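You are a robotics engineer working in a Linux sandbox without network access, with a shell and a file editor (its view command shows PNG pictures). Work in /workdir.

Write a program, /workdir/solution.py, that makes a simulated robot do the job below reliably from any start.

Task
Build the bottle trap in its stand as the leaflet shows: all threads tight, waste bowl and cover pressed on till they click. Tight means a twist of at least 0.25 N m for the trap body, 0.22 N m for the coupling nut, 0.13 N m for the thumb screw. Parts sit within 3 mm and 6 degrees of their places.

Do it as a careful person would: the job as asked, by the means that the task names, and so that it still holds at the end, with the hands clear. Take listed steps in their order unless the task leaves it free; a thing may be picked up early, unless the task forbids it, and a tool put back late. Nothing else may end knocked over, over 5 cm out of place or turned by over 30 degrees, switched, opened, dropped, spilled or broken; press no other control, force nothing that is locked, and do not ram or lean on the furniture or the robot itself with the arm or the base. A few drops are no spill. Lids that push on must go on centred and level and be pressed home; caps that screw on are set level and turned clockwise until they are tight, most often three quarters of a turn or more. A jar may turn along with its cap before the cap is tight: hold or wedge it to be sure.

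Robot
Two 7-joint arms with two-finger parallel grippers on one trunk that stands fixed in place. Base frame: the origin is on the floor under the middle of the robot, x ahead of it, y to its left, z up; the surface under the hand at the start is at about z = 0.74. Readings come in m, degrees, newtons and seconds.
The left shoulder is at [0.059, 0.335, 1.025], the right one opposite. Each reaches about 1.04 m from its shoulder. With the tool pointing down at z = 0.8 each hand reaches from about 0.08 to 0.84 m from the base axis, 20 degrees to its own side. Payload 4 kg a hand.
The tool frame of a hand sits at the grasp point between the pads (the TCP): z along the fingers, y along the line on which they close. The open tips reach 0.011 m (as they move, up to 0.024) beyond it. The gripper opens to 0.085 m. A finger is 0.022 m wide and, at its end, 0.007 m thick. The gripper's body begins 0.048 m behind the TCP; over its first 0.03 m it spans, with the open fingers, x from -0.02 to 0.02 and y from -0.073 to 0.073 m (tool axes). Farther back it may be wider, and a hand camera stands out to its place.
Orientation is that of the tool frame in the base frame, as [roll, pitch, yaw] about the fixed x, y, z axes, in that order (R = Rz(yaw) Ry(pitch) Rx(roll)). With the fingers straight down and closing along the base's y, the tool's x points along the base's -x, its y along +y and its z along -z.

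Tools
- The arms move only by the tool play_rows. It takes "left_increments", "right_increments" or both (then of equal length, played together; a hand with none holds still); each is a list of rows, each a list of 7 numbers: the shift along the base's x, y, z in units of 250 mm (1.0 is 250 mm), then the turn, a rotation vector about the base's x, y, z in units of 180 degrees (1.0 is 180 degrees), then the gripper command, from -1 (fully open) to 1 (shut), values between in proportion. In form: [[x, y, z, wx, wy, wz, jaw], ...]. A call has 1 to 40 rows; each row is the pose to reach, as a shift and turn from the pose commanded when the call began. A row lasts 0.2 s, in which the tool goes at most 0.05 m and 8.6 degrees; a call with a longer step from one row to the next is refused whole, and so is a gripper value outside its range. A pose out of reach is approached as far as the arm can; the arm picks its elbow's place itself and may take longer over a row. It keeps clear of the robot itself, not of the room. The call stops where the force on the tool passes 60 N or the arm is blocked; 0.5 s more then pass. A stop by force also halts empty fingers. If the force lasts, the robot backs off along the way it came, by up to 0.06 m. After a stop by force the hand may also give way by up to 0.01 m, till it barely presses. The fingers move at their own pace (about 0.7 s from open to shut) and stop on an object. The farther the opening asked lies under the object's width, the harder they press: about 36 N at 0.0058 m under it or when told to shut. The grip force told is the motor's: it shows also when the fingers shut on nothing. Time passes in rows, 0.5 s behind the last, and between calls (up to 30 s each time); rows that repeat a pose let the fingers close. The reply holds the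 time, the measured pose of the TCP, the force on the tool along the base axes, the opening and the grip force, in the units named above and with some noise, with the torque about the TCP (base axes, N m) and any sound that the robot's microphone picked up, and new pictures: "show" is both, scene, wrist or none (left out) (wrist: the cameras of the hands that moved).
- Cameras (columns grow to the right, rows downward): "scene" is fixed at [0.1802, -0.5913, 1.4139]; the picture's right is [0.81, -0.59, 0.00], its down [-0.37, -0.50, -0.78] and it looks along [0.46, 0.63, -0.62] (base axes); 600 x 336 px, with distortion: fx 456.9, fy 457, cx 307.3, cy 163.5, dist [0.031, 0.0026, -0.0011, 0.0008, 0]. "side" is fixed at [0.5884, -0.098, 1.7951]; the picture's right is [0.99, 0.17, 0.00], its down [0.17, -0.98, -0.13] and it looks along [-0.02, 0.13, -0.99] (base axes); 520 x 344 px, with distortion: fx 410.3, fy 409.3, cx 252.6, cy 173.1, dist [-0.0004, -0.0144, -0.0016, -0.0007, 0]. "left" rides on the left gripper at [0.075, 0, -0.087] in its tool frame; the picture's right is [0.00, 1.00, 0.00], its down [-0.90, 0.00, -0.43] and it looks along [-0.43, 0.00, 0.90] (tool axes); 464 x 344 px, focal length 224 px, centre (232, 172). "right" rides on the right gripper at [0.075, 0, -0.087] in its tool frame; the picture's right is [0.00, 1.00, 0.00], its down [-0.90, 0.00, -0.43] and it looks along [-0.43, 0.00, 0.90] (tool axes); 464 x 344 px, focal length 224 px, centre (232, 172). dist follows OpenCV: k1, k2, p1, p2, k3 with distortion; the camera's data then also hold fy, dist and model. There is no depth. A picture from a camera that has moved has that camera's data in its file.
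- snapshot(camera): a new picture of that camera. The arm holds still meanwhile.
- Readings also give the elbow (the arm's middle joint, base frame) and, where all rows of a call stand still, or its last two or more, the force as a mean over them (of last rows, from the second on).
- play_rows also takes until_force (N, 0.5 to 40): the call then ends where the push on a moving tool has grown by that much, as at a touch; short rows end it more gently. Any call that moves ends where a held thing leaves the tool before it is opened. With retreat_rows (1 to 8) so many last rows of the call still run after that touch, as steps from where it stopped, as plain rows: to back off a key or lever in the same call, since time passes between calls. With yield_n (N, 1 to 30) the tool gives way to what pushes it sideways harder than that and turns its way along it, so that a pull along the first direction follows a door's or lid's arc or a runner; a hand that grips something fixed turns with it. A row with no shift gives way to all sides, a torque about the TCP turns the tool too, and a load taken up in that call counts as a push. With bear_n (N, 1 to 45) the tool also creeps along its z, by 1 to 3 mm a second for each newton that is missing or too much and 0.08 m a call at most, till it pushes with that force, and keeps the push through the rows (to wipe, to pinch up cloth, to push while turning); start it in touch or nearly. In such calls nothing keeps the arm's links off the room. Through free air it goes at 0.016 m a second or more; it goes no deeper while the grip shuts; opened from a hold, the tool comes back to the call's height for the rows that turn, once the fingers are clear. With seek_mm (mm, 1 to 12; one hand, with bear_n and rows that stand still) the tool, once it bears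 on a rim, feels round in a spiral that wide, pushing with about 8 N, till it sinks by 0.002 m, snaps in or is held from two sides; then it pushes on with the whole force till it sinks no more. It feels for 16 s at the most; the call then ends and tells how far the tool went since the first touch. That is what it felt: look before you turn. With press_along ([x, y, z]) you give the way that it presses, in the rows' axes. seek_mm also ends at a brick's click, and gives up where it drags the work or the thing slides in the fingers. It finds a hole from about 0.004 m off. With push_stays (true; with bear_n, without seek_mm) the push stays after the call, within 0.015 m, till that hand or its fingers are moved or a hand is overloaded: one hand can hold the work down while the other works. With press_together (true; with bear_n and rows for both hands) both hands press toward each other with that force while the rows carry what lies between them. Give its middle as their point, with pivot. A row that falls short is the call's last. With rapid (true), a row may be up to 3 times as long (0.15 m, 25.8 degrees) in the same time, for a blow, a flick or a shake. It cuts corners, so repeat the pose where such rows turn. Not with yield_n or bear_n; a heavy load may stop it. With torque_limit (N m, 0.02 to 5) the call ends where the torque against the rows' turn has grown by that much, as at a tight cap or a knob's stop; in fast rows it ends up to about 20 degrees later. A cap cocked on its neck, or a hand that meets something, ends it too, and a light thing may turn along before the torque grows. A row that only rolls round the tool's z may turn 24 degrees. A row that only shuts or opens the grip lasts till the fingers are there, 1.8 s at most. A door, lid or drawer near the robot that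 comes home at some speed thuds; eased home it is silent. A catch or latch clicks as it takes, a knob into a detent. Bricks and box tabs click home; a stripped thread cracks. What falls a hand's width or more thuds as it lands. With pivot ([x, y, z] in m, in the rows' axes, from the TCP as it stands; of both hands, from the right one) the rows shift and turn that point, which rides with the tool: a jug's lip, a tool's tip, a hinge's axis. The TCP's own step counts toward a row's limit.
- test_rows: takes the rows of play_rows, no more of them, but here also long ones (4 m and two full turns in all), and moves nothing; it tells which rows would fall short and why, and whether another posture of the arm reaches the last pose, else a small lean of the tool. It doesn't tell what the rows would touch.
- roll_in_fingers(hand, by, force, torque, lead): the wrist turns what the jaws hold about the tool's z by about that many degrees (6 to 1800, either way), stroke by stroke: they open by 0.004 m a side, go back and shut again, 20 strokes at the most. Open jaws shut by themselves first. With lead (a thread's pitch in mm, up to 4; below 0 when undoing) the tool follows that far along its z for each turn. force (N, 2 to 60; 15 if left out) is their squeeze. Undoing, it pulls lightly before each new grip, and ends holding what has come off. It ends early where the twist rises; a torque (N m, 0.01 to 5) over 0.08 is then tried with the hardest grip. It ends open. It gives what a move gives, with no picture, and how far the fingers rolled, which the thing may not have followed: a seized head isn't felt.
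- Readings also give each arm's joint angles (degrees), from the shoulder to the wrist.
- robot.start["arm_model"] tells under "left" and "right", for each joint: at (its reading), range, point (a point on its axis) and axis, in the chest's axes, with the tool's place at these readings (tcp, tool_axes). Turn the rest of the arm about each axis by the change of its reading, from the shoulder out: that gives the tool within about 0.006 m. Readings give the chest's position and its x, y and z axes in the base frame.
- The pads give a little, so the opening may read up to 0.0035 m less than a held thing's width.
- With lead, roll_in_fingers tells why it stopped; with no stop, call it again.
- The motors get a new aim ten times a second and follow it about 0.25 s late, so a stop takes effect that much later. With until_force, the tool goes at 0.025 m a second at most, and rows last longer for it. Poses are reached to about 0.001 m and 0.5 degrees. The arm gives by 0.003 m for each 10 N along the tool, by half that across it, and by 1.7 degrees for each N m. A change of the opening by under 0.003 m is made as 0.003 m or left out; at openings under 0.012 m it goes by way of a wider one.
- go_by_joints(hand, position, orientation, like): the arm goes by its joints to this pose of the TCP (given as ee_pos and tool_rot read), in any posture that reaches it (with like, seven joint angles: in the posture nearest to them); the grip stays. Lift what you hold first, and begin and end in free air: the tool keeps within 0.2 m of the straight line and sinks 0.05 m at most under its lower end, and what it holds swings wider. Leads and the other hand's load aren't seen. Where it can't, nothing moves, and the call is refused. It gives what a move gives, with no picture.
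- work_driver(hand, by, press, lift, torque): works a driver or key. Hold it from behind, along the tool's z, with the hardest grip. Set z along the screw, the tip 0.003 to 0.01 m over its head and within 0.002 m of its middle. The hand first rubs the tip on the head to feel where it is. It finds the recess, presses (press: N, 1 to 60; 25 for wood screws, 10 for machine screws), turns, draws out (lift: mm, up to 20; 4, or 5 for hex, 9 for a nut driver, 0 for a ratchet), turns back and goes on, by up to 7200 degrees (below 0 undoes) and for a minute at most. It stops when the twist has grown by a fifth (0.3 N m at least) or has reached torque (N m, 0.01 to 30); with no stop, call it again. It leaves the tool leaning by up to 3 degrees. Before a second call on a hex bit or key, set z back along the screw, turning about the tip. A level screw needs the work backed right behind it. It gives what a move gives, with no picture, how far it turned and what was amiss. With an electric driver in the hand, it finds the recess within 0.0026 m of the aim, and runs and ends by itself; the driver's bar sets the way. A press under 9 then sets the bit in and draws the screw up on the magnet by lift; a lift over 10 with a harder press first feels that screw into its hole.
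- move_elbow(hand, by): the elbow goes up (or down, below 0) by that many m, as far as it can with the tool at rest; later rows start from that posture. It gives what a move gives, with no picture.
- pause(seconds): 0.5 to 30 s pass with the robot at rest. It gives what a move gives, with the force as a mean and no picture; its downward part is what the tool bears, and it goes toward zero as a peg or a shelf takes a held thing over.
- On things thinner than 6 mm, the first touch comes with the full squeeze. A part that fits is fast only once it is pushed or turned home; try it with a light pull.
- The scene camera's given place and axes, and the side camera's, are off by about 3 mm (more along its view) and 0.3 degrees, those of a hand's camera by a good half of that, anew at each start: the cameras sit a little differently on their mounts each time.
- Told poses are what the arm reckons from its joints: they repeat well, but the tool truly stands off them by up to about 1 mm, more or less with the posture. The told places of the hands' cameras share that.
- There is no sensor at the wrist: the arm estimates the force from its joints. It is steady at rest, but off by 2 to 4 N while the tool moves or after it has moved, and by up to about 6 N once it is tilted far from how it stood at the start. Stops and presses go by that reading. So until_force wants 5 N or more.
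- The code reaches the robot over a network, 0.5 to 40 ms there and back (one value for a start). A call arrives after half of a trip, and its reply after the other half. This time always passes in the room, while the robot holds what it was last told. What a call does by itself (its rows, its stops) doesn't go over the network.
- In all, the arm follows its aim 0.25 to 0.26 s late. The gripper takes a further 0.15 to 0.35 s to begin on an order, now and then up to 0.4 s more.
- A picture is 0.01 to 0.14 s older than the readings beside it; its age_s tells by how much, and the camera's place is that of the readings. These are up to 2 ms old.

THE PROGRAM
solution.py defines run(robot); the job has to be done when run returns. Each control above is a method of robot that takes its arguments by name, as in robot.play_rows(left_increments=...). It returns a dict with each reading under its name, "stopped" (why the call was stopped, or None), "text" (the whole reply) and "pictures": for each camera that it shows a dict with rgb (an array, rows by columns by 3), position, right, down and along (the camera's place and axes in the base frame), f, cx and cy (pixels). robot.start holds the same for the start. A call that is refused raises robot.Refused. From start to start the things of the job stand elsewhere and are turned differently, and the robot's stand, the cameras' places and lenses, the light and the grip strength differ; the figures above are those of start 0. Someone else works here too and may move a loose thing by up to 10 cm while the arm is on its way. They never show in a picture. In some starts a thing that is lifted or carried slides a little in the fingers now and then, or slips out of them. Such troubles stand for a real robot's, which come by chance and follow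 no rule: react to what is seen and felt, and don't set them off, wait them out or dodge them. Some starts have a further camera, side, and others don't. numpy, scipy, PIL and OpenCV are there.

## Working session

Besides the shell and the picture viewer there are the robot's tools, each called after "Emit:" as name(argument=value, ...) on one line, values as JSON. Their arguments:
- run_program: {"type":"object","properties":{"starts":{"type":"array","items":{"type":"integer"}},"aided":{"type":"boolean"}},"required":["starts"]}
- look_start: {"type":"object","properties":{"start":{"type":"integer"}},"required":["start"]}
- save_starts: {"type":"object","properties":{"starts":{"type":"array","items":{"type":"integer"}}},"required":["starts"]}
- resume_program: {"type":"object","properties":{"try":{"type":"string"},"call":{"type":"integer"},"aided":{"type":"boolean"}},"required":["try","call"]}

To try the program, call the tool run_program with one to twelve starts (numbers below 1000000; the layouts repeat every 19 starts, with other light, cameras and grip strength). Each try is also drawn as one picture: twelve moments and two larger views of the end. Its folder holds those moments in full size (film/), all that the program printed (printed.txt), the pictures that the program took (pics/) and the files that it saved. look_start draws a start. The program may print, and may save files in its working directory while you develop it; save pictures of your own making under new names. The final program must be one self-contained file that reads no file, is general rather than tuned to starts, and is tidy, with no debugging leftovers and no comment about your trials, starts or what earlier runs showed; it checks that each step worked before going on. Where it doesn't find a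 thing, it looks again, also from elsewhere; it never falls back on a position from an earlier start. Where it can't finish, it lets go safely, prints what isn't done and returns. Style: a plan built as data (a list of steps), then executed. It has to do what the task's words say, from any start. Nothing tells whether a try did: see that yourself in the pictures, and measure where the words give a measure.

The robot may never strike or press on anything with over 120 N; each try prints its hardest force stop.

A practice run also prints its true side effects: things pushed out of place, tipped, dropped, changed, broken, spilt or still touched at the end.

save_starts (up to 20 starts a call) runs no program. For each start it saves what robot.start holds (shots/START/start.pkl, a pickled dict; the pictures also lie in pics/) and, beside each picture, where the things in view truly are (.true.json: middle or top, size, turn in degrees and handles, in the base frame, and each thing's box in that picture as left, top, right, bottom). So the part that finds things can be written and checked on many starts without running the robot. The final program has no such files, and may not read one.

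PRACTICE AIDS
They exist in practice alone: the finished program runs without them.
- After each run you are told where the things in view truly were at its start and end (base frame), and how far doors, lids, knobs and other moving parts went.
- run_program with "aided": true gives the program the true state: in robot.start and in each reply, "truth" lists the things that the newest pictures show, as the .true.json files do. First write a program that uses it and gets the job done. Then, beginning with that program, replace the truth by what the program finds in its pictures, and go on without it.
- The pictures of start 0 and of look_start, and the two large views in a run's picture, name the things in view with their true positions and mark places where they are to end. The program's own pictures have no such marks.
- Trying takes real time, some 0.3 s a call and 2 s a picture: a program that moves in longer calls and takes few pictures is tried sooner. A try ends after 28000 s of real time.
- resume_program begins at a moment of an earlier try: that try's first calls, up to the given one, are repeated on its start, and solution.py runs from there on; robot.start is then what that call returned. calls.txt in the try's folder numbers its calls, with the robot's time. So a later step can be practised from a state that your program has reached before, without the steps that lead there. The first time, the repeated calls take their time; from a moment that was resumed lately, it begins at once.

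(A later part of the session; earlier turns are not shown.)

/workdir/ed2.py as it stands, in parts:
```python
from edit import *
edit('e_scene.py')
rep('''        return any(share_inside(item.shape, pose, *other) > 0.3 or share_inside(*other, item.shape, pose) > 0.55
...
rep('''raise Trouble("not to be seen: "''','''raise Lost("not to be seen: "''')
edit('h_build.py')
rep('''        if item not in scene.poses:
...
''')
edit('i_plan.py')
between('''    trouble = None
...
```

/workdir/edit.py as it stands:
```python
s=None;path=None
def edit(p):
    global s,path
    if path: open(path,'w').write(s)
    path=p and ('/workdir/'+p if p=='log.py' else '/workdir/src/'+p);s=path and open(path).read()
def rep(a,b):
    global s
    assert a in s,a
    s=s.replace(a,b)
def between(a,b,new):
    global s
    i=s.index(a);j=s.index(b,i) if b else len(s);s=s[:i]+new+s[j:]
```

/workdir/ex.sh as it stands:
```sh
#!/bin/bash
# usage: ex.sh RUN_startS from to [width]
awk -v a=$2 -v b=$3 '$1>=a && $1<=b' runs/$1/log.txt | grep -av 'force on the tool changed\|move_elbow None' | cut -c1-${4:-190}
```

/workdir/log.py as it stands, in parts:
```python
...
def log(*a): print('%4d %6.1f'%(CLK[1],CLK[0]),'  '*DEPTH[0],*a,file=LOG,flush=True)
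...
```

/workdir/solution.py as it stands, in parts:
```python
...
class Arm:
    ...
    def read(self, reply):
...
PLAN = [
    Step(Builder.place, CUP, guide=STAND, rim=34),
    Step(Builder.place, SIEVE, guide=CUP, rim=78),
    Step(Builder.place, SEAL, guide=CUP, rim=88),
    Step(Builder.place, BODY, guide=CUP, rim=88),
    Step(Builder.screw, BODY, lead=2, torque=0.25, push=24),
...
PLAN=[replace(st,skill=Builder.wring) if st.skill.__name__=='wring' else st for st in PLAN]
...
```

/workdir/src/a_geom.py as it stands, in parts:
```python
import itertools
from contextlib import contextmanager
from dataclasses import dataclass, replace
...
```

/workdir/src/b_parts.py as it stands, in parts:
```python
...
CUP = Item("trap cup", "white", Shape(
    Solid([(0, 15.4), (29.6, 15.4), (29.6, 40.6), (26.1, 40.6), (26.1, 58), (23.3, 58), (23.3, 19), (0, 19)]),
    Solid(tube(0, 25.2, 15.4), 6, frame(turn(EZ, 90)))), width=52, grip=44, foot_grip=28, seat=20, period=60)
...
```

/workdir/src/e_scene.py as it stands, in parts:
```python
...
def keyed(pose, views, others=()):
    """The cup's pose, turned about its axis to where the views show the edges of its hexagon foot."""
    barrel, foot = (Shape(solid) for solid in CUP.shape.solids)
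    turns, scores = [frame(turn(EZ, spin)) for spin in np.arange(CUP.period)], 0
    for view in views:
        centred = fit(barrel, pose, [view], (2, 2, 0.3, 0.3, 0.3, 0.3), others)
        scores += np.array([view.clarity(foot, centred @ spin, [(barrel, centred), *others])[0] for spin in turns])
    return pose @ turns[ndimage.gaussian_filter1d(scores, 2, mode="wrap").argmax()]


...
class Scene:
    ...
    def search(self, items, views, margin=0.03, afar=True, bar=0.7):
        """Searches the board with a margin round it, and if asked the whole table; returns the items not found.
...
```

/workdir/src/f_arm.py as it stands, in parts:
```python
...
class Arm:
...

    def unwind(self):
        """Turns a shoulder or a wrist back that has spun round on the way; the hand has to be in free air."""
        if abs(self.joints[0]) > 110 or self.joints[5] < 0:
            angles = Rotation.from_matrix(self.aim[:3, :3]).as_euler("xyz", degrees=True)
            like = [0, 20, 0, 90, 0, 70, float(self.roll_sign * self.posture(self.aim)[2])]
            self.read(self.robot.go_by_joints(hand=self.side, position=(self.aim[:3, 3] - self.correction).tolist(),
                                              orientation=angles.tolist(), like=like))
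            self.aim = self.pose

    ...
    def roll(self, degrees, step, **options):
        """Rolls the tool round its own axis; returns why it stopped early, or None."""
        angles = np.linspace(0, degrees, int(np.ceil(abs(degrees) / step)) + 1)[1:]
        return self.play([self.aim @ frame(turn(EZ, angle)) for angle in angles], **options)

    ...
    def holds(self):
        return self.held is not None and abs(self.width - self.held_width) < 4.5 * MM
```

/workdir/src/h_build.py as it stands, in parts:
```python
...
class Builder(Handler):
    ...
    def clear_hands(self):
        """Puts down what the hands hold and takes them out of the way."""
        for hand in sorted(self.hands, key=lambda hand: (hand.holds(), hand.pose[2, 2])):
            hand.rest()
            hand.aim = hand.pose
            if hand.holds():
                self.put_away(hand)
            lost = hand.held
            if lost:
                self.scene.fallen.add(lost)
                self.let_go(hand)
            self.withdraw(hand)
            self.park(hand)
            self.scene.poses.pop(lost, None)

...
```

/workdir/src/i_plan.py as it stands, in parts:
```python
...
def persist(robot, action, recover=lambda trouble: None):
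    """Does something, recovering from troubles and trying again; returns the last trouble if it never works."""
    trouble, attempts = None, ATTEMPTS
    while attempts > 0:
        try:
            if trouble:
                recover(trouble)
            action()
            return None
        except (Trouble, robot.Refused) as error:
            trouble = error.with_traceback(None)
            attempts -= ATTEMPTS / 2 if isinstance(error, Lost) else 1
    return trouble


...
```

```bash
cd /workdir && ./ex.sh 068_start115 47 105 260 | grep -av "^      [a-z]* [a-z]* *0\.[0-9]"; echo ...; ./ex.sh 068_start115 168 200 260
```

```text
  48  128.2      feel: True l [545.6 142.4 779.9] F[0.5 0.5 1.3] T[0.14 0.12 0.26] w 29.9 g 1 goal [546.  142.6 765.9] 
  49  129.0    feel_board: left -0.02
  49  129.0  survey: 
  49  129.0  place ==== trap cup
  49  129.0    pick trap cup left pitch 0 w 52 cost 3.5 posture [  0.53  49.03 -18.73] -> [ 0.63 64.7  58.04]
  52  132.2      confirm: 0.74/0.78 [458.8 -11.3 756.3] yaw 68.4 tilt 0.2 TRUE [459. -11.] yaw -23.0 tilt 0 z [0.756, 0.814]
  55  134.3      confirm: 0.69/0.78 [458.8 -11.2 756.2] yaw 68.4 tilt 0.1 TRUE [459. -11.] yaw -23.0 tilt 0 z [0.756, 0.814]
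  71  147.6      grip: l [458.3 -11.1 821.4] F[ 0.2 -1.4 -0.7] T[0.29 0.09 0.16] w 52.0 g 42
  77  156.0    check_held: in hand [ 0.9 -0.9 65.5] axis [  0.1   -0.22 -57.3 ] | [587.   54.1 807.7] yaw 58.8 tilt 0.3 TRUE [587.  54.] yaw -92.0 tilt 0 z [0.807, 0.866]
  77  156.0    find_tower: shown 0.78 stand 0.80 yaw 0.1/-90.0 | stand 0.80 [586.1   0.4 755.6] yaw 0.1 tilt 0.0 TRUE [586.   1.] yaw -90.0 tilt 0 z [0.756, 0.79]
  88  168.1    feel: True l [585.4   2.4 853.6] F[-1.8 -0.7  0.2] T[ 0.31 -0.17  0.08] w 52.0 g 42 goal [586.4   1.9 837.2] foot 788.1
  94  172.3    check_held: in hand [-1.2 -1.8 66.4] axis [  0.13  -0.18 -57.3 ] | [635.7  28.4 807. ] yaw 58.9 tilt 0.6 TRUE [635.  28.] yaw -151.0 tilt 1 z [0.808, 0.866]
  94  172.3    find_tower: shown 0.82 stand 0.83 yaw -0.0/-90.0 | stand 0.83 [586.    0.8 755.6] yaw -0.0 tilt 0.0 TRUE [586.   1.] yaw -90.0 tilt 0 z [0.756, 0.79]
 104  182.8    feel: True l [585.    2.8 853.6] F[-0.5 -1.   0.4] T[0.29 0.13 0.13] w 51.5 g 40 goal [586.    3.1 838.1] foot 787.1
...
 168  261.8      confirm: 0.68/0.78 [436.6  60.1 756.2] yaw -111.6 tilt 0.1 TRUE [437.  60.] yaw -23.0 tilt 0 z [0.756, 0.814]
 184  275.1      grip: l [436.2  60.1 821.5] F[ 0.  -0.4 -1.7] T[0.08 0.03 0.11] w 51.2 g 42
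 188  279.9    check_held: in hand [ 0.1 -0.8 64.6] axis [  0.1    0.03 -57.3 ] | [586.2  55.9 808.7] yaw -60.9 tilt 0.3 TRUE [586.  56.] yaw -31.0 tilt 0 z [0.808, 0.866]
 188  279.9    find_tower: shown 0.82 stand 0.80 yaw 0.1/-90.0 | stand 0.80 [586.    0.7 755.6] yaw 0.1 tilt 0.0 TRUE [586.   1.] yaw -90.0 tilt 0 z [0.756, 0.79]
 195  288.5    feel: True l [584.6   1.7 852.4] F[-0.9 -1.  -0.2] T[ 0.23 -0.02  0.24] w 51.2 g 41 goal [585.8   1.5 836.2] foot 787.8
```

```bash
cd /workdir && ./ex.sh 068_start115 196 240 200 | head -12; cat > t12.py <<'E'
import glob,re,collections
T=collections.defaultdict(list)
for d in sorted(glob.glob('runs/06[2378]_*')):
    cur=None;n=collections.Counter()
    for l in open(d+'/log.txt',errors='ignore'):
        m=re.search(r'place ==== (.*)',l)
        if m: cur=m.group(1)
        elif '====' in l: cur=None
        if cur and 'find_tower:' in l and 'check_held' in prev: n[cur]+=1
        prev=l
    for k,v in n.items(): T[k].append(v)
for k,v in T.items(): print('%-15s'%k,''.join(str(min(x,9)) for x in v))
E
python t12.py
```

```text
 201  292.7    check_held: in hand [-1.8 -2.  64.8] axis [  0.16   0.03 -57.3 ] | [636.6  29.7 807.8] yaw -119.9 tilt 0.4 TRUE [636.  30.] yaw -90.0 tilt 0 z [0.807, 0.865]
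 201  292.7    find_tower: shown 0.82 stand 0.83 yaw -0.0/-90.0 | stand 0.83 [586.1   0.9 755.6] yaw -0.0 tilt 0.0 TRUE [586.   1.] yaw -90.0 tilt 0 z [0.756, 0.79]
 211  303.3    feel: True l [584.3   1.5 841.5] F[-0.4 -0.1  1.3] T[ 0.12 -0.1   0.19] w 51.2 g 42 goal [583.7   1.7 836.5] foot 776.6
 211  303.3    let_go  part [586.7   0.8 776.6] yaw -120.4 tilt 0.1
 215  306.4    inspect: True 0.72 [587.1   0.9 775.5] yaw -122.6 tilt 0.2 vs [586.1   0.9 775.7] TRUE [586.   1.] yaw -91.0 tilt 0 z [0.776, 0.834]
 215  306.4  place ==== hair sieve
 215  306.4    pick hair sieve left pitch 0 w 45 cost 3.4 posture [ 0.49 43.42  7.09] -> [ 0.63 66.78 58.14]
 219  312.1      confirm: 0.76/0.79 [490.6 116.7 756.5] yaw -2.4 tilt 0.4 TRUE [491. 117.] yaw 179.0 tilt 0 z [0.756, 0.805]
 222  314.2      confirm: 0.73/0.79 [490.7 116.4 756.4] yaw -2.5 tilt 0.4 TRUE [491. 117.] yaw 179.0 tilt 0 z [0.756, 0.805]
 234  324.3      grip: l [490.7 115.9 818.9] F[ 0.2 -0.8 -0.8] T[ 0.29  0.11 -0.02] w 43.9 g 42
 238  329.8    check_held: in hand [-0.3 -1.  62.5] axis [ -0.23   0.08 -57.3 ] | [588.   56.3 851.1] yaw -60.2 tilt 0.5 TRUE [588.  56.] yaw 122.0 tilt 1 z [0.85, 0.9]
 238  329.8    find_tower: shown 0.67 stand 0.79 yaw -0.0/-90.0 | trap cup 0.79 [586.6   1.  775.6] yaw -120.4 tilt 0.0 TRUE [586.   1.] yaw -91.0 tilt 0 z [0.776, 0.834]
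trap cup        1111111111111111111111111111112151111
hair sieve      1112111111111111111121211111111211111
cup seal        1111111111111111111111111111111111111
trap body       111111111111111111111111111111111111
dip pipe        111111111111111111111111111111111111
pipe washer     111111111111111111111111111111111111
slip ring       11111111111111111111111111111111111
coupling nut    11111111111111111111111111111111111
waste bowl      11111111111111111111111111111111111
waste gasket    1111111111111111111111111111111111
fibre washer    1111111111111111111111111111111111
waste strainer  1111111111111111111111111111111111
thumb screw     1111212111111111111111111111111111
waste cover     1111111111111111111111111111111111
```

```bash
cd /workdir && cat > e1.py <<'E'
from edit import *
edit('e_scene.py')
rep('''for spin in np.arange(CUP.period)], 0''','''for spin in np.arange(CUP.period) - CUP.period / 2], 0''')
edit('f_arm.py')
rep('''    def unwind(self):
''','''    def ease_wrist(self):
        """Rolls the wrist back if it has come up to its stop."""
        if abs(self.joints[6]) > self.ROLL_LIMIT + 20:
            self.roll(-45 * np.sign(self.roll_sign * self.joints[6]), 8)

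    def unwind(self):
''')
edit('h_build.py')
rep('''            hand.aim = hand.pose
            if hand.holds():
''','''            hand.aim = hand.pose
            hand.ease_wrist()
            if hand.holds():
''')
edit('i_plan.py')
rep('''except (Trouble, robot.Refused) as error''','''except (Trouble, robot.Refused, ValueError) as error''')
edit(None)
E
PYTHONPATH=. python e1.py; grep -n "keyed" src/*.py; grep -n "CUP" src/*.py | cut -c1-170; cat y4.py; cat y5.py | head -30
```

```text
src/e_scene.py:92:def keyed(pose, views, others=()):
src/e_scene.py:216:            return (keyed if item is CUP else mouthed)(pose, views, others)
src/g_job.py:328:        hand.in_hand = inverse(view.tool) @ (keyed(pose, [view]) if item is CUP else pose)
src/b_parts.py:64:CUP = Item("trap cup", "white", Shape(
src/b_parts.py:94:PARTS = (CUP, SIEVE, SEAL, BODY, PIPE, WASHER, SLIP_RING, NUT, BOWL, GASKET, FIBRE_WASHER, STRAINER, SCREW, COVER)
src/e_scene.py:94:    barrel, foot = (Shape(solid) for solid in CUP.shape.solids)
src/e_scene.py:95:    turns, scores = [frame(turn(EZ, spin)) for spin in np.arange(CUP.period) - CUP.period / 2], 0
src/e_scene.py:216:            return (keyed if item is CUP else mouthed)(pose, views, others)
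src/e_scene.py:262:                if item in (CUP, SIEVE, BODY):
src/e_scene.py:263:                    slack = slack[:5] + (0.3,) if item is CUP else slack
src/g_job.py:166:                score, found = track(part, pose, [view], others, 6 * MM, (6, 6, 0.5, 0.3, 0.3, 0.3 if part is CUP else 3))
src/g_job.py:328:        hand.in_hand = inverse(view.tool) @ (keyed(pose, [view]) if item is CUP else pose)
src/h_build.py:136:        spins = {CUP: SPINS[::4], BODY: [OUTLET_HEADING]}.get(item, SPINS)
src/h_build.py:193:        for nudges in (NUDGES[:1], NUDGES[:1], KEY_NUDGES * (item is CUP) + NUDGES[1:5], NUDGES[5:]):
src/i_plan.py:19:    Step(Builder.place, CUP, guide=STAND, rim=34),
src/i_plan.py:20:    Step(Builder.place, SIEVE, guide=CUP, rim=78),
src/i_plan.py:21:    Step(Builder.place, SEAL, guide=CUP, rim=88),
src/i_plan.py:22:    Step(Builder.place, BODY, guide=CUP, rim=88),
ATTEMPTS=8
import random
RNG=random.Random();DROP={'t':None,'done':set(),'p':0.45}
_grip=Arm.grip
def grip(h,item,width):
    _grip(h,item,width);DROP['t']=None
    if item not in BUILDER[0].scene.built and item not in DROP['done']:
        DROP['done'].add(item)
        if RNG.random()<DROP['p']: DROP['t']=CLK[0]+RNG.uniform(1,8.5)
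Arm.grip=grip
_play=Arm.play
def play(h,poses,**o):
    if h.held and h.holds() and DROP['t'] and CLK[0]+0.2*len(poses)+0.5>DROP['t']:
        k=int(np.clip((DROP['t']-CLK[0])/0.2-1,0,len(poses)-1));DROP['t']=None
        rows=list(h.rows(h.aim,poses[:k+3][:36]))
        for r in rows[k:]: r[6]=float(1-2*min(h.width+0.008,0.085)/FULL_OPENING)
        h.read(h.robot.play_rows(**{h.side+'_increments':rows},**o));h.aim=h.pose
        log('#### DROP',h.held.name,'foot',mm(h.load),'from tower %.0f'%(np.linalg.norm((h.load-BUILDER[0].scene.stand)[:2,3])*1000))
        _play(h,[h.aim]);raise Trouble('the %s has left the fingers'%h.held.name)
    return _play(h,poses,**o)
Arm.play=play
ATTEMPTS=8
import random
RNG=random.Random();DROP={'t':None,'done':set(),'p':0.45}
_grip=Arm.grip
def grip(h,item,width):
    _grip(h,item,width);DROP['t']=None
    if item not in BUILDER[0].scene.built and item not in DROP['done']:
        DROP['done'].add(item)
        if RNG.random()<(0.7 if item.is_ring else 0.25): DROP['t']=CLK[0]+(RNG.uniform(4,11) if item.is_ring else RNG.uniform(1,8.5))
Arm.grip=grip
_play=Arm.play
def play(h,poses,**o):
    if h.held and h.holds() and DROP['t'] and CLK[0]+0.2*len(poses)+0.5>DROP['t']:
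        k=int(np.clip((DROP['t']-CLK[0])/0.2-1,0,len(poses)-1));DROP['t']=None
        rows=list(h.rows(h.aim,poses[:k+3][:36]))
        for r in rows[k:]: r[6]=float(1-2*min(h.width+0.008,0.085)/FULL_OPENING)
        h.read(h.robot.play_rows(**{h.side+'_increments':rows},**o));h.aim=h.pose
        log('#### DROP',h.held.name,'foot',mm(h.load),'from tower %.0f'%(np.linalg.norm((h.load-BUILDER[0].scene.stand)[:2,3])*1000))
        _play(h,[h.aim]);raise Trouble('the %s has left the fingers'%h.held.name)
    return _play(h,poses,**o)
Arm.play=play
```

```bash
cd /workdir && ./ex.sh 068_start114 1178 1200 220; echo ...; ./ex.sh 068_start114 1234 1277 220; echo; ./ex.sh 068_start115 975 1005 200; echo;  ./ex.sh 068_start117 310 346 200
```

```text
1178 1604.5      confirm: 0.70/0.76 [ 639.2 -216.4  756.2] yaw -0.0 tilt 0.0 TRUE [ 638. -216.] yaw -1.0 tilt 0 z [0.756, 0.775]
1181 1607.4      confirm: 0.77/0.76 [ 638.8 -216.9  756.2] yaw -0.0 tilt 0.1 TRUE [ 638. -216.] yaw -1.0 tilt 0 z [0.756, 0.775]
1197 1620.6      grip: r [ 639.1 -217.   786. ] F[ 0.4 -0.3 -1.8] T[ 0.21 -0.07  0.02] w 57.9 g 37
1199 1624.9    ! play_rows stopped in row 12 (right hand): the held thing left the tool; the commanded pose is now the measured one heard: thud
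1199 1624.9    SHORT r [ 626.4 -121.  1051.7] F[ 2.5  0.1 -1.9] T[ 0.23  0.14 -0.01] w 0.0 g 2 near 10 20 [ 626.2 -122.5 1050.8] gap [1.69 0.6 ] posture [ 0.65 81.14 -5.54] last [ 609.2    3.5 1048.6] [  0.69  87.26 -30.
1199 1624.9  recover #### Trouble('the waste cover has left the fingers')
...
1234 1685.5    search: [('waste cover', '[ 562.3 -113.7  775. ] yaw 0.0 tilt 180.0', 'TRUE [ 563. -113.] yaw 76.0 tilt 171 z [0.755, 0.784]')]
1234 1685.5    turn_over #### waste cover
1234 1685.5      pick waste cover right pitch 180 w 28 cost 3.3 posture [ 0.56 48.93  6.65] -> [ 0.56 48.93  6.65]
1238 1692.6        confirm: 0.84/0.76 [ 561.8 -114.2  775. ] yaw 0.0 tilt 179.9 TRUE [ 563. -113.] yaw 76.0 tilt 171 z [0.755, 0.784]
1241 1695.5        confirm: 0.61/0.76 [ 561.4 -115.   775. ] yaw 0.0 tilt 179.9 TRUE [ 563. -113.] yaw 76.0 tilt 171 z [0.755, 0.784]
1252 1705.2        grip: r [ 562.7 -113.5  795.1] F[-1.5 -0.4  8.9] T[ 0.33 -0.31 -0.02] w 27.5 g 36
1260 1721.2      check_held: in hand [-2.7  0.3 19.7] axis [-0.64  0.25 57.3 ] | [ 470.     0.1 1127.3] yaw 2.3 tilt 90.7 TRUE [467.   5.] yaw 180.0 tilt 91 z [1.088, 1.168]
1271 1738.8      grip: l [ 469.7   28.7 1127.3] F[-0.3 -2.7  2.6] T[-0.22 -0.04  0.19] w 56.8 g 36
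1276 1747.2      ! play_rows stopped in row 4 (left hand): the held thing left the tool; the commanded pose is now the measured one heard: thud
1276 1747.2      SHORT l [ 463.7  102.2 1122. ] F[-0.1 -3.3  0.5] T[-0.14 -0.19  0.  ] w 36.8 g 2 near 3 16 [ 463.8  107.3 1121.2] gap [5.1  1.31] posture [ 0.44 88.48 54.16] last [ 430.  540. 1090.] [ 0.57 84.31 54.16] 
1276 1747.2  recover #### Trouble('the waste cover has left the fingers')

 978 1221.1    inspect: True 0.78 [588.   -2.  966.4] yaw 75.0 tilt 2.4 vs [588.1  -1.5 966.9] TRUE [588.   0.] yaw 21.0 tilt 0 z [0.967, 0.986]
 978 1221.1  place ==== thumb screw
 978 1221.1    pick thumb screw right pitch 50 w 18 cost 4.1 posture [ 0.57 55.3  56.15] -> [   0.46   33.89 -103.05]
 983 1232.1      confirm: 0.63/0.71 [ 666.8 -185.9  764.8] yaw 169.3 tilt 90.0 TRUE [ 660. -206.] yaw 169.0 tilt 90 z [0.754, 0.776]
 986 1234.8      confirm: 0.70/0.71 [ 664.5 -185.1  765.1] yaw 169.0 tilt 90.0 TRUE [ 660. -206.] yaw 169.0 tilt 90 z [0.754, 0.776]
1002 1247.5      grip: r [ 655.1 -232.3  784.3] F[0.4 0.2 1.1] T[-0.39  0.12  0.23] w 17.9 g 42
1004 1250.4    ! play_rows stopped in row 5 (right hand): the held thing left the tool; the commanded pose is now the measured one
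1004 1250.4    SHORT r [ 655.5 -231.5 1023.4] F[0.  0.7 2. ] T[-0.52  0.1   0.25] w 0.0 g 34 near 4 33 [ 655.3 -232.3 1033.1] gap [9.75 0.28] posture [ 0.62 77.29 81.18] last [ 550.6  -65.5 1051.7] [ 
1004 1250.4  recover #### Trouble('the thumb screw has left the fingers')

 320  519.4      search: [('trap body', '[553.1  81.9 787.8] yaw -92.2 tilt 91.0', 'TRUE [513.  65.] yaw -93.0 tilt 90 z [0.741, 0.821]')]
 320  519.4    relocate ('trap body', {'upright': True})
 320  519.4      pick trap body right pitch 60 w 42 cost 5.2 posture [  0.5   34.11 107.59] -> [ 0.55 66.55 42.04]
 325  555.4        confirm: 0.80/0.75 [552.4  80.9 787.8] yaw -91.8 tilt 91.0 TRUE [513.  65.] yaw -93.0 tilt 90 z [0.741, 0.821]
 328  557.6        confirm: 0.78/0.75 [552.4  80.8 787.8] yaw -92.2 tilt 91.1 TRUE [513.  65.] yaw -93.0 tilt 90 z [0.741, 0.821]
 344  572.7        grip: r [465.2  84.3 800.3] F[-1.1 -0.1 -0.4] T[-0.05 -0.16 -0.1 ] w 41.3 g 42
 345  574.2        ! play_rows stopped in row 4 (right hand): the held thing left the tool; the commanded pose is now the measured one
 345  574.2        SHORT r [465.3  84.5 829.9] F[-2.6 -1.8 -0.1] T[ 0.25 -0.34 -0.03] w 30.4 g 0 near 3 4 [465.5  84.5 830. ] gap [0.23 0.21] posture [  0.5   36.58 102.45] last [465.5  84.5 830. ] [ 
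 345  574.2  recover #### Trouble('the trap body has left the fingers')
```

```bash
cd /workdir && cat > e1.py <<'E'
from edit import *
edit('a_geom.py')
rep('''import itertools
from contextlib''','''"""Builds the bottle trap in its stand.

The hand cameras find the board, the stand and the parts by fitting the kit's shapes to their pictures. PLAN, at the
end of this file, lists the leaflet's steps; each is carried out, checked by sight, feel or sound, and tried again if
it has gone wrong.
"""
import itertools
from contextlib''')
edit(None)
E
PYTHONPATH=. python e1.py
cat > mkfinal.sh <<'E'
#!/bin/bash
python - <<'P'
import glob
open('solution.py','w').write('\n\n\n'.join(open(f).read().strip('\n') for f in sorted(glob.glob('src/*.py')))+'\n')
P
E
chmod +x mkfinal.sh; ./mkfinal.sh; python - <<'E'
import ast,re,collections
src=open('/workdir/solution.py').read();t=ast.parse(src)
use=collections.Counter()
for n in ast.walk(t):
    if isinstance(n,ast.Name) and isinstance(n.ctx,ast.Load): use[n.id]+=1
    if isinstance(n,ast.Attribute) and isinstance(n.ctx,ast.Load): use[n.attr]+=1
defs=set()
for n in ast.walk(t):
    if isinstance(n,(ast.FunctionDef,ast.ClassDef)): defs.add(n.name)
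    if isinstance(n,ast.Name) and isinstance(n.ctx,ast.Store): defs.add(n.id)
    if isinstance(n,ast.Attribute) and isinstance(n.ctx,ast.Store): defs.add(n.attr)
    if isinstance(n,ast.alias): defs.add(n.asname or n.name)
print('unused',sorted(d for d in defs if not use[d]))
for f in ast.walk(t):
    if isinstance(f,ast.FunctionDef):
        loads={n.id for n in ast.walk(f) if isinstance(n,ast.Name) and isinstance(n.ctx,ast.Load)}
        st={n.id for n in ast.walk(f) if isinstance(n,ast.Name) and isinstance(n.ctx,ast.Store)}|{a.arg for a in f.args.args}
        u=st-loads-{'_','self'}
        if u: print(f.name,u)
L=src.split('\n');print(len(L),collections.Counter(len(l)//5*5 for l in L if len(l)>120))
print([l.strip() for l in L if re.search(r'print|open\(|truth|pickle',l)])
E
grep -n "#" solution.py | grep -v "# --" | cut -c1-170
```

```text
unused ['_', 'run', 'squeeze']
edges {'eye'}
agreement {'uv'}
2179 Counter({120: 23, 125: 8, 130: 7, 135: 2})
['def footprint(points, cell):', '"""The poses on the ground, a grid of points, at which the item\'s colour fills its footprint best."""', 'answers = np.array([cv2.filter2D(found, -1, footprint(cloud @ turn(EZ, yaw).T, cell)) for yaw in yaws])', 'print(f"Stopped: {trouble}. Not done:", ", ".join(f"{step.skill.__name__} the {step.part.name}" for step in todo))', 'print("The bottle trap is built.")']
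259:    width: float = 0.0       # across the place where it is gripped
260:    grip: float = 0.0        # of the finger tips above its foot
261:    foot_grip: float = 0.0   # the same, when it stands on its head and is taken by its foot
262:    seat: float = 0.0        # of its foot above the board, once it is home
263:    proud: float = 0.0       # how far above the seat it rests before it is screwed or pressed home
264:    period: float = 0.0      # degrees after which it looks the same again; 0 if it is round
265:    soft: bool = False       # a rubber ring, which is fitted by its wall
415:# log(red/green), log(blue/green), their spread, and the range of log brightness, with the board at BOARD_RGB
679:TABLE_FRONT = 0.06       # the table ends within this much of the board's front
1206:CAMERA_DIP = -0.5        # the camera's side of the hand may not point down more than this beside the tower
1208:SLIDES = np.array(list(itertools.product(range(-6, 7), (-1.5, 0, 1.5), range(-4, 15))))  # mm along and across the pads, and down
1703:STIFFNESS = 1.5 / MM     # newtons of push for each metre that the aim lies below the hand
1704:WEDGING = 26 * MM        # an aim this much lower bears down with some 23 N and firms the grip on the thumb screw
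1706:OUTLET_HEADING = -73.0   # in the stand; three turns and a bit later the outlet points as in the leaflet
2118:    guide: Item = None       # the piece on which the part is lined up
2119:    rim: float = 0.0         # height above the board of what the part has to pass
2120:    ledge: float = 0.0       # and of the ledge round its hole, where that lies deeper
2121:    early: float = 0.0       # how far above its seat the fingers let go of it
2122:    lead: float = 0.0        # of the thread
2123:    torque: float = 0.0      # N m from which the thread is tight
2124:    push: float = 0.0        # N to bear down with
```

```bash
cd /workdir && awk 'length>120 {print FILENAME":"FNR": "$0}' src/*.py
```

```text
src/a_geom.py:231:             lean = optimize.minimize(lambda lean: (arms @ unit(down + lean @ basis)).max(), [0, 0], method="Nelder-Mead",
src/c_hand.py:40:     """A way to hold a part: the tool's pose in the part's frame, the width between the pads, and how poor a way it is."""
src/d_vision.py:125:             at = np.float32(uv[:, None] + steps[:, None] * normal[:, None] + side * (normal[:, ::-1] * [1, -1])[:, None])
src/d_vision.py:141:         """How many clear edges of the picture lie on the shape's, after each move, less a toll for each one expected."""
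src/d_vision.py:239:     prior = 1 / np.concatenate([variances((2, 2, 2, 0.2, 0.2, 0.2))] + [variances((20, 20, 0.2, 0.03, 0.03, 3))] * len(poses))
src/d_vision.py:254:             own = square[:, :6] @ np.linalg.inv(square[:6, :6] + np.diag(1 / variances((0.3, 0.3, 0.3, 0.04, 0.04, 0.04))))
src/e_scene.py:33:     heights = np.arange(cloud[:, 2].min() + item.height / 2, cloud[:, 2].max(), 4 * MM) if item.is_ring else [np.median(cloud[:, 2])]
src/e_scene.py:84:     return max((track(item, pose, views, [(shape, pose @ place) for shape, place in load], 24 * MM, (8, 8, 1, 0.1, 0.1, 3))
src/e_scene.py:104:     options = [fit(SIEVE.shape, pose @ flip, views, LEVEL, others) for flip in (np.eye(4), frame(turn(EX, 180), EZ * SIEVE.height))]
src/e_scene.py:105:     return max(options, key=lambda option: sum(view.clarity(SIEVE.shape, option, others, toll=0.3)[0] for view in views))
src/e_scene.py:176:         return max([apply(pose, shape.cloud)[:, 2].max() for shape, pose in self.others(*without)] + [self.board[2, 3] + 0.04])
src/e_scene.py:219:                    key=lambda option: agreement(item, option, views, others)[0] + 10 * min(self.clearance(item, option), 0))
src/e_scene.py:235:         on_edge = [frame(turn(EX, tilt), EZ * (item.shape.reach + up * MM)) for tilt, up in ((75, 0), (88, 12)) if mishap and item.is_ring]
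src/e_scene.py:282:         hidden = ndimage.binary_propagation(hidden & (ndimage.distance_transform_edt(~parts) * CELL > 0.06), mask=hidden)
src/f_arm.py:61:         """Distance from shoulder to wrist, and the wrist's bend and roll, at this pose or at each of a stack of them."""
src/f_arm.py:74:         return (roll / 120) ** 4 + 3 * stretch + 12 * np.maximum(stretch - self.longest + 0.05, 0) + np.where(reached, 0, np.inf)
src/g_job.py:8: SLIDES = np.array(list(itertools.product(range(-6, 7), (-1.5, 0, 1.5), range(-4, 15))))  # mm along and across the pads, and down
src/g_job.py:166:                 score, found = track(part, pose, [view], others, 6 * MM, (6, 6, 0.5, 0.3, 0.3, 0.3 if part is CUP else 3))
src/g_job.py:229:             grasps += [replace(clasp(width, height, down + 180 * (pitch < 0), pitch, depth_below(height + PAD_HALF_WIDTH)),
src/g_job.py:261:         grasps = [grasp for grasp in self.grasps(item, pose, anyhow) if grasp.tool[2, 0] > CAMERA_DIP or not scene.on_tower(goals[0])]
src/g_job.py:305:         in_hand, middle = inverse(hand.pose) @ self.last_seen[item], EZ * apply(grasp.tool, EZ * tip_reach(grasp.width))[2]
src/g_job.py:326:             finds.append((agreement(item, slid, [view])[0] - SLIDE_DOUBTS[best] - (0.003 if item.soft else 0.008) * abs(tilt), slid))
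src/g_job.py:396:         """Pushes a part toward free room with the shut fingers, a ring also from within; returns whether there was a way to."""
src/g_job.py:405:             if off_the_edge or not all(without_it.room(points + share * SHOVE * along + 0.01 * EZ) for share in (0.5, 1)):
src/g_job.py:409:             for lead, share, yaw, pitch in itertools.product(leads, (0.3, 0.55, 0.8), SPINS[::3], (0, 20, -20, 40, -40)):
src/g_job.py:410:                 height = points[:, 2].min() + share * np.ptp(points[:, 2]) + PAD_HALF_WIDTH * np.sin(np.radians(abs(pitch)))
src/g_job.py:417:             if cost < np.inf and with_it.room(apply(path[0], fist)) and all(without_it.room(apply(pose, fist)) for pose in path):
src/g_job.py:430:         """Takes a part that stands on its head by its foot and sets it down with the other hand; returns whether it could."""
src/h_build.py:56:         score, stand = find_slab(STAND, self.look_round(self.nearest_hand(), spot), ground_grid(spot, (0.2, 0.2), 4 * MM), load)
src/h_build.py:77:         return score > 0.55 * scene.scores[item] and gap(found, pose)[0] < 2.5 * MM and angle_between(found[:3, 2], EZ) < 3
src/h_build.py:97:             ups = np.arange(hangs * min(travel - 2 * radius * sine, 0), max(travel - radius * np.radians(tilt), 0) + 3 * MM, 2 * MM)
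src/h_build.py:102:                  track(item, pose, views, others, 4 * MM, ASKEW)[1] for _, pose in sorted(options, key=lambda option: -option[0])[:4]]
src/h_build.py:107:         if pose[2, 3] + radius * np.radians(angle_between(pose[:3, 2], EZ)) < seat[2, 3] + (4 if item.soft else 2.5) * MM:
src/h_build.py:174:         neighbours = sorted((item for item in scene.poses if item not in (part, *scene.built) and distance(item) < 0.15), key=distance)
src/h_build.py:175:         if not (part in scene.fallen and self.shove(part) or any(self.relocate(item, out_of_the_way) for item in neighbours)
src/h_build.py:199:                 return self.let_go(hand, frame(turn(EZ, heading(hand.load[:3, 0])), place[:3, 3] - step.early * MM * EZ))
src/h_build.py:244:         self.travel(hand, shift(z=item.height - item.grip * MM + 25 * MM) @ hand.rolled(scene.poses[item] @ grasp, roll))
src/h_build.py:335:         """One whole stroke, aimed this much lower, at this many degrees a row; the fingers slip where the part stops."""
src/h_build.py:406:         if step.part not in self.scene.built and (pose is None or self.scene.on_tower(pose)) and not isinstance(trouble, Misplaced):
src/i_plan.py:67:         print(f"Stopped: {trouble}. Not done:", ", ".join(f"{step.skill.__name__} the {step.part.name}" for step in todo))
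```

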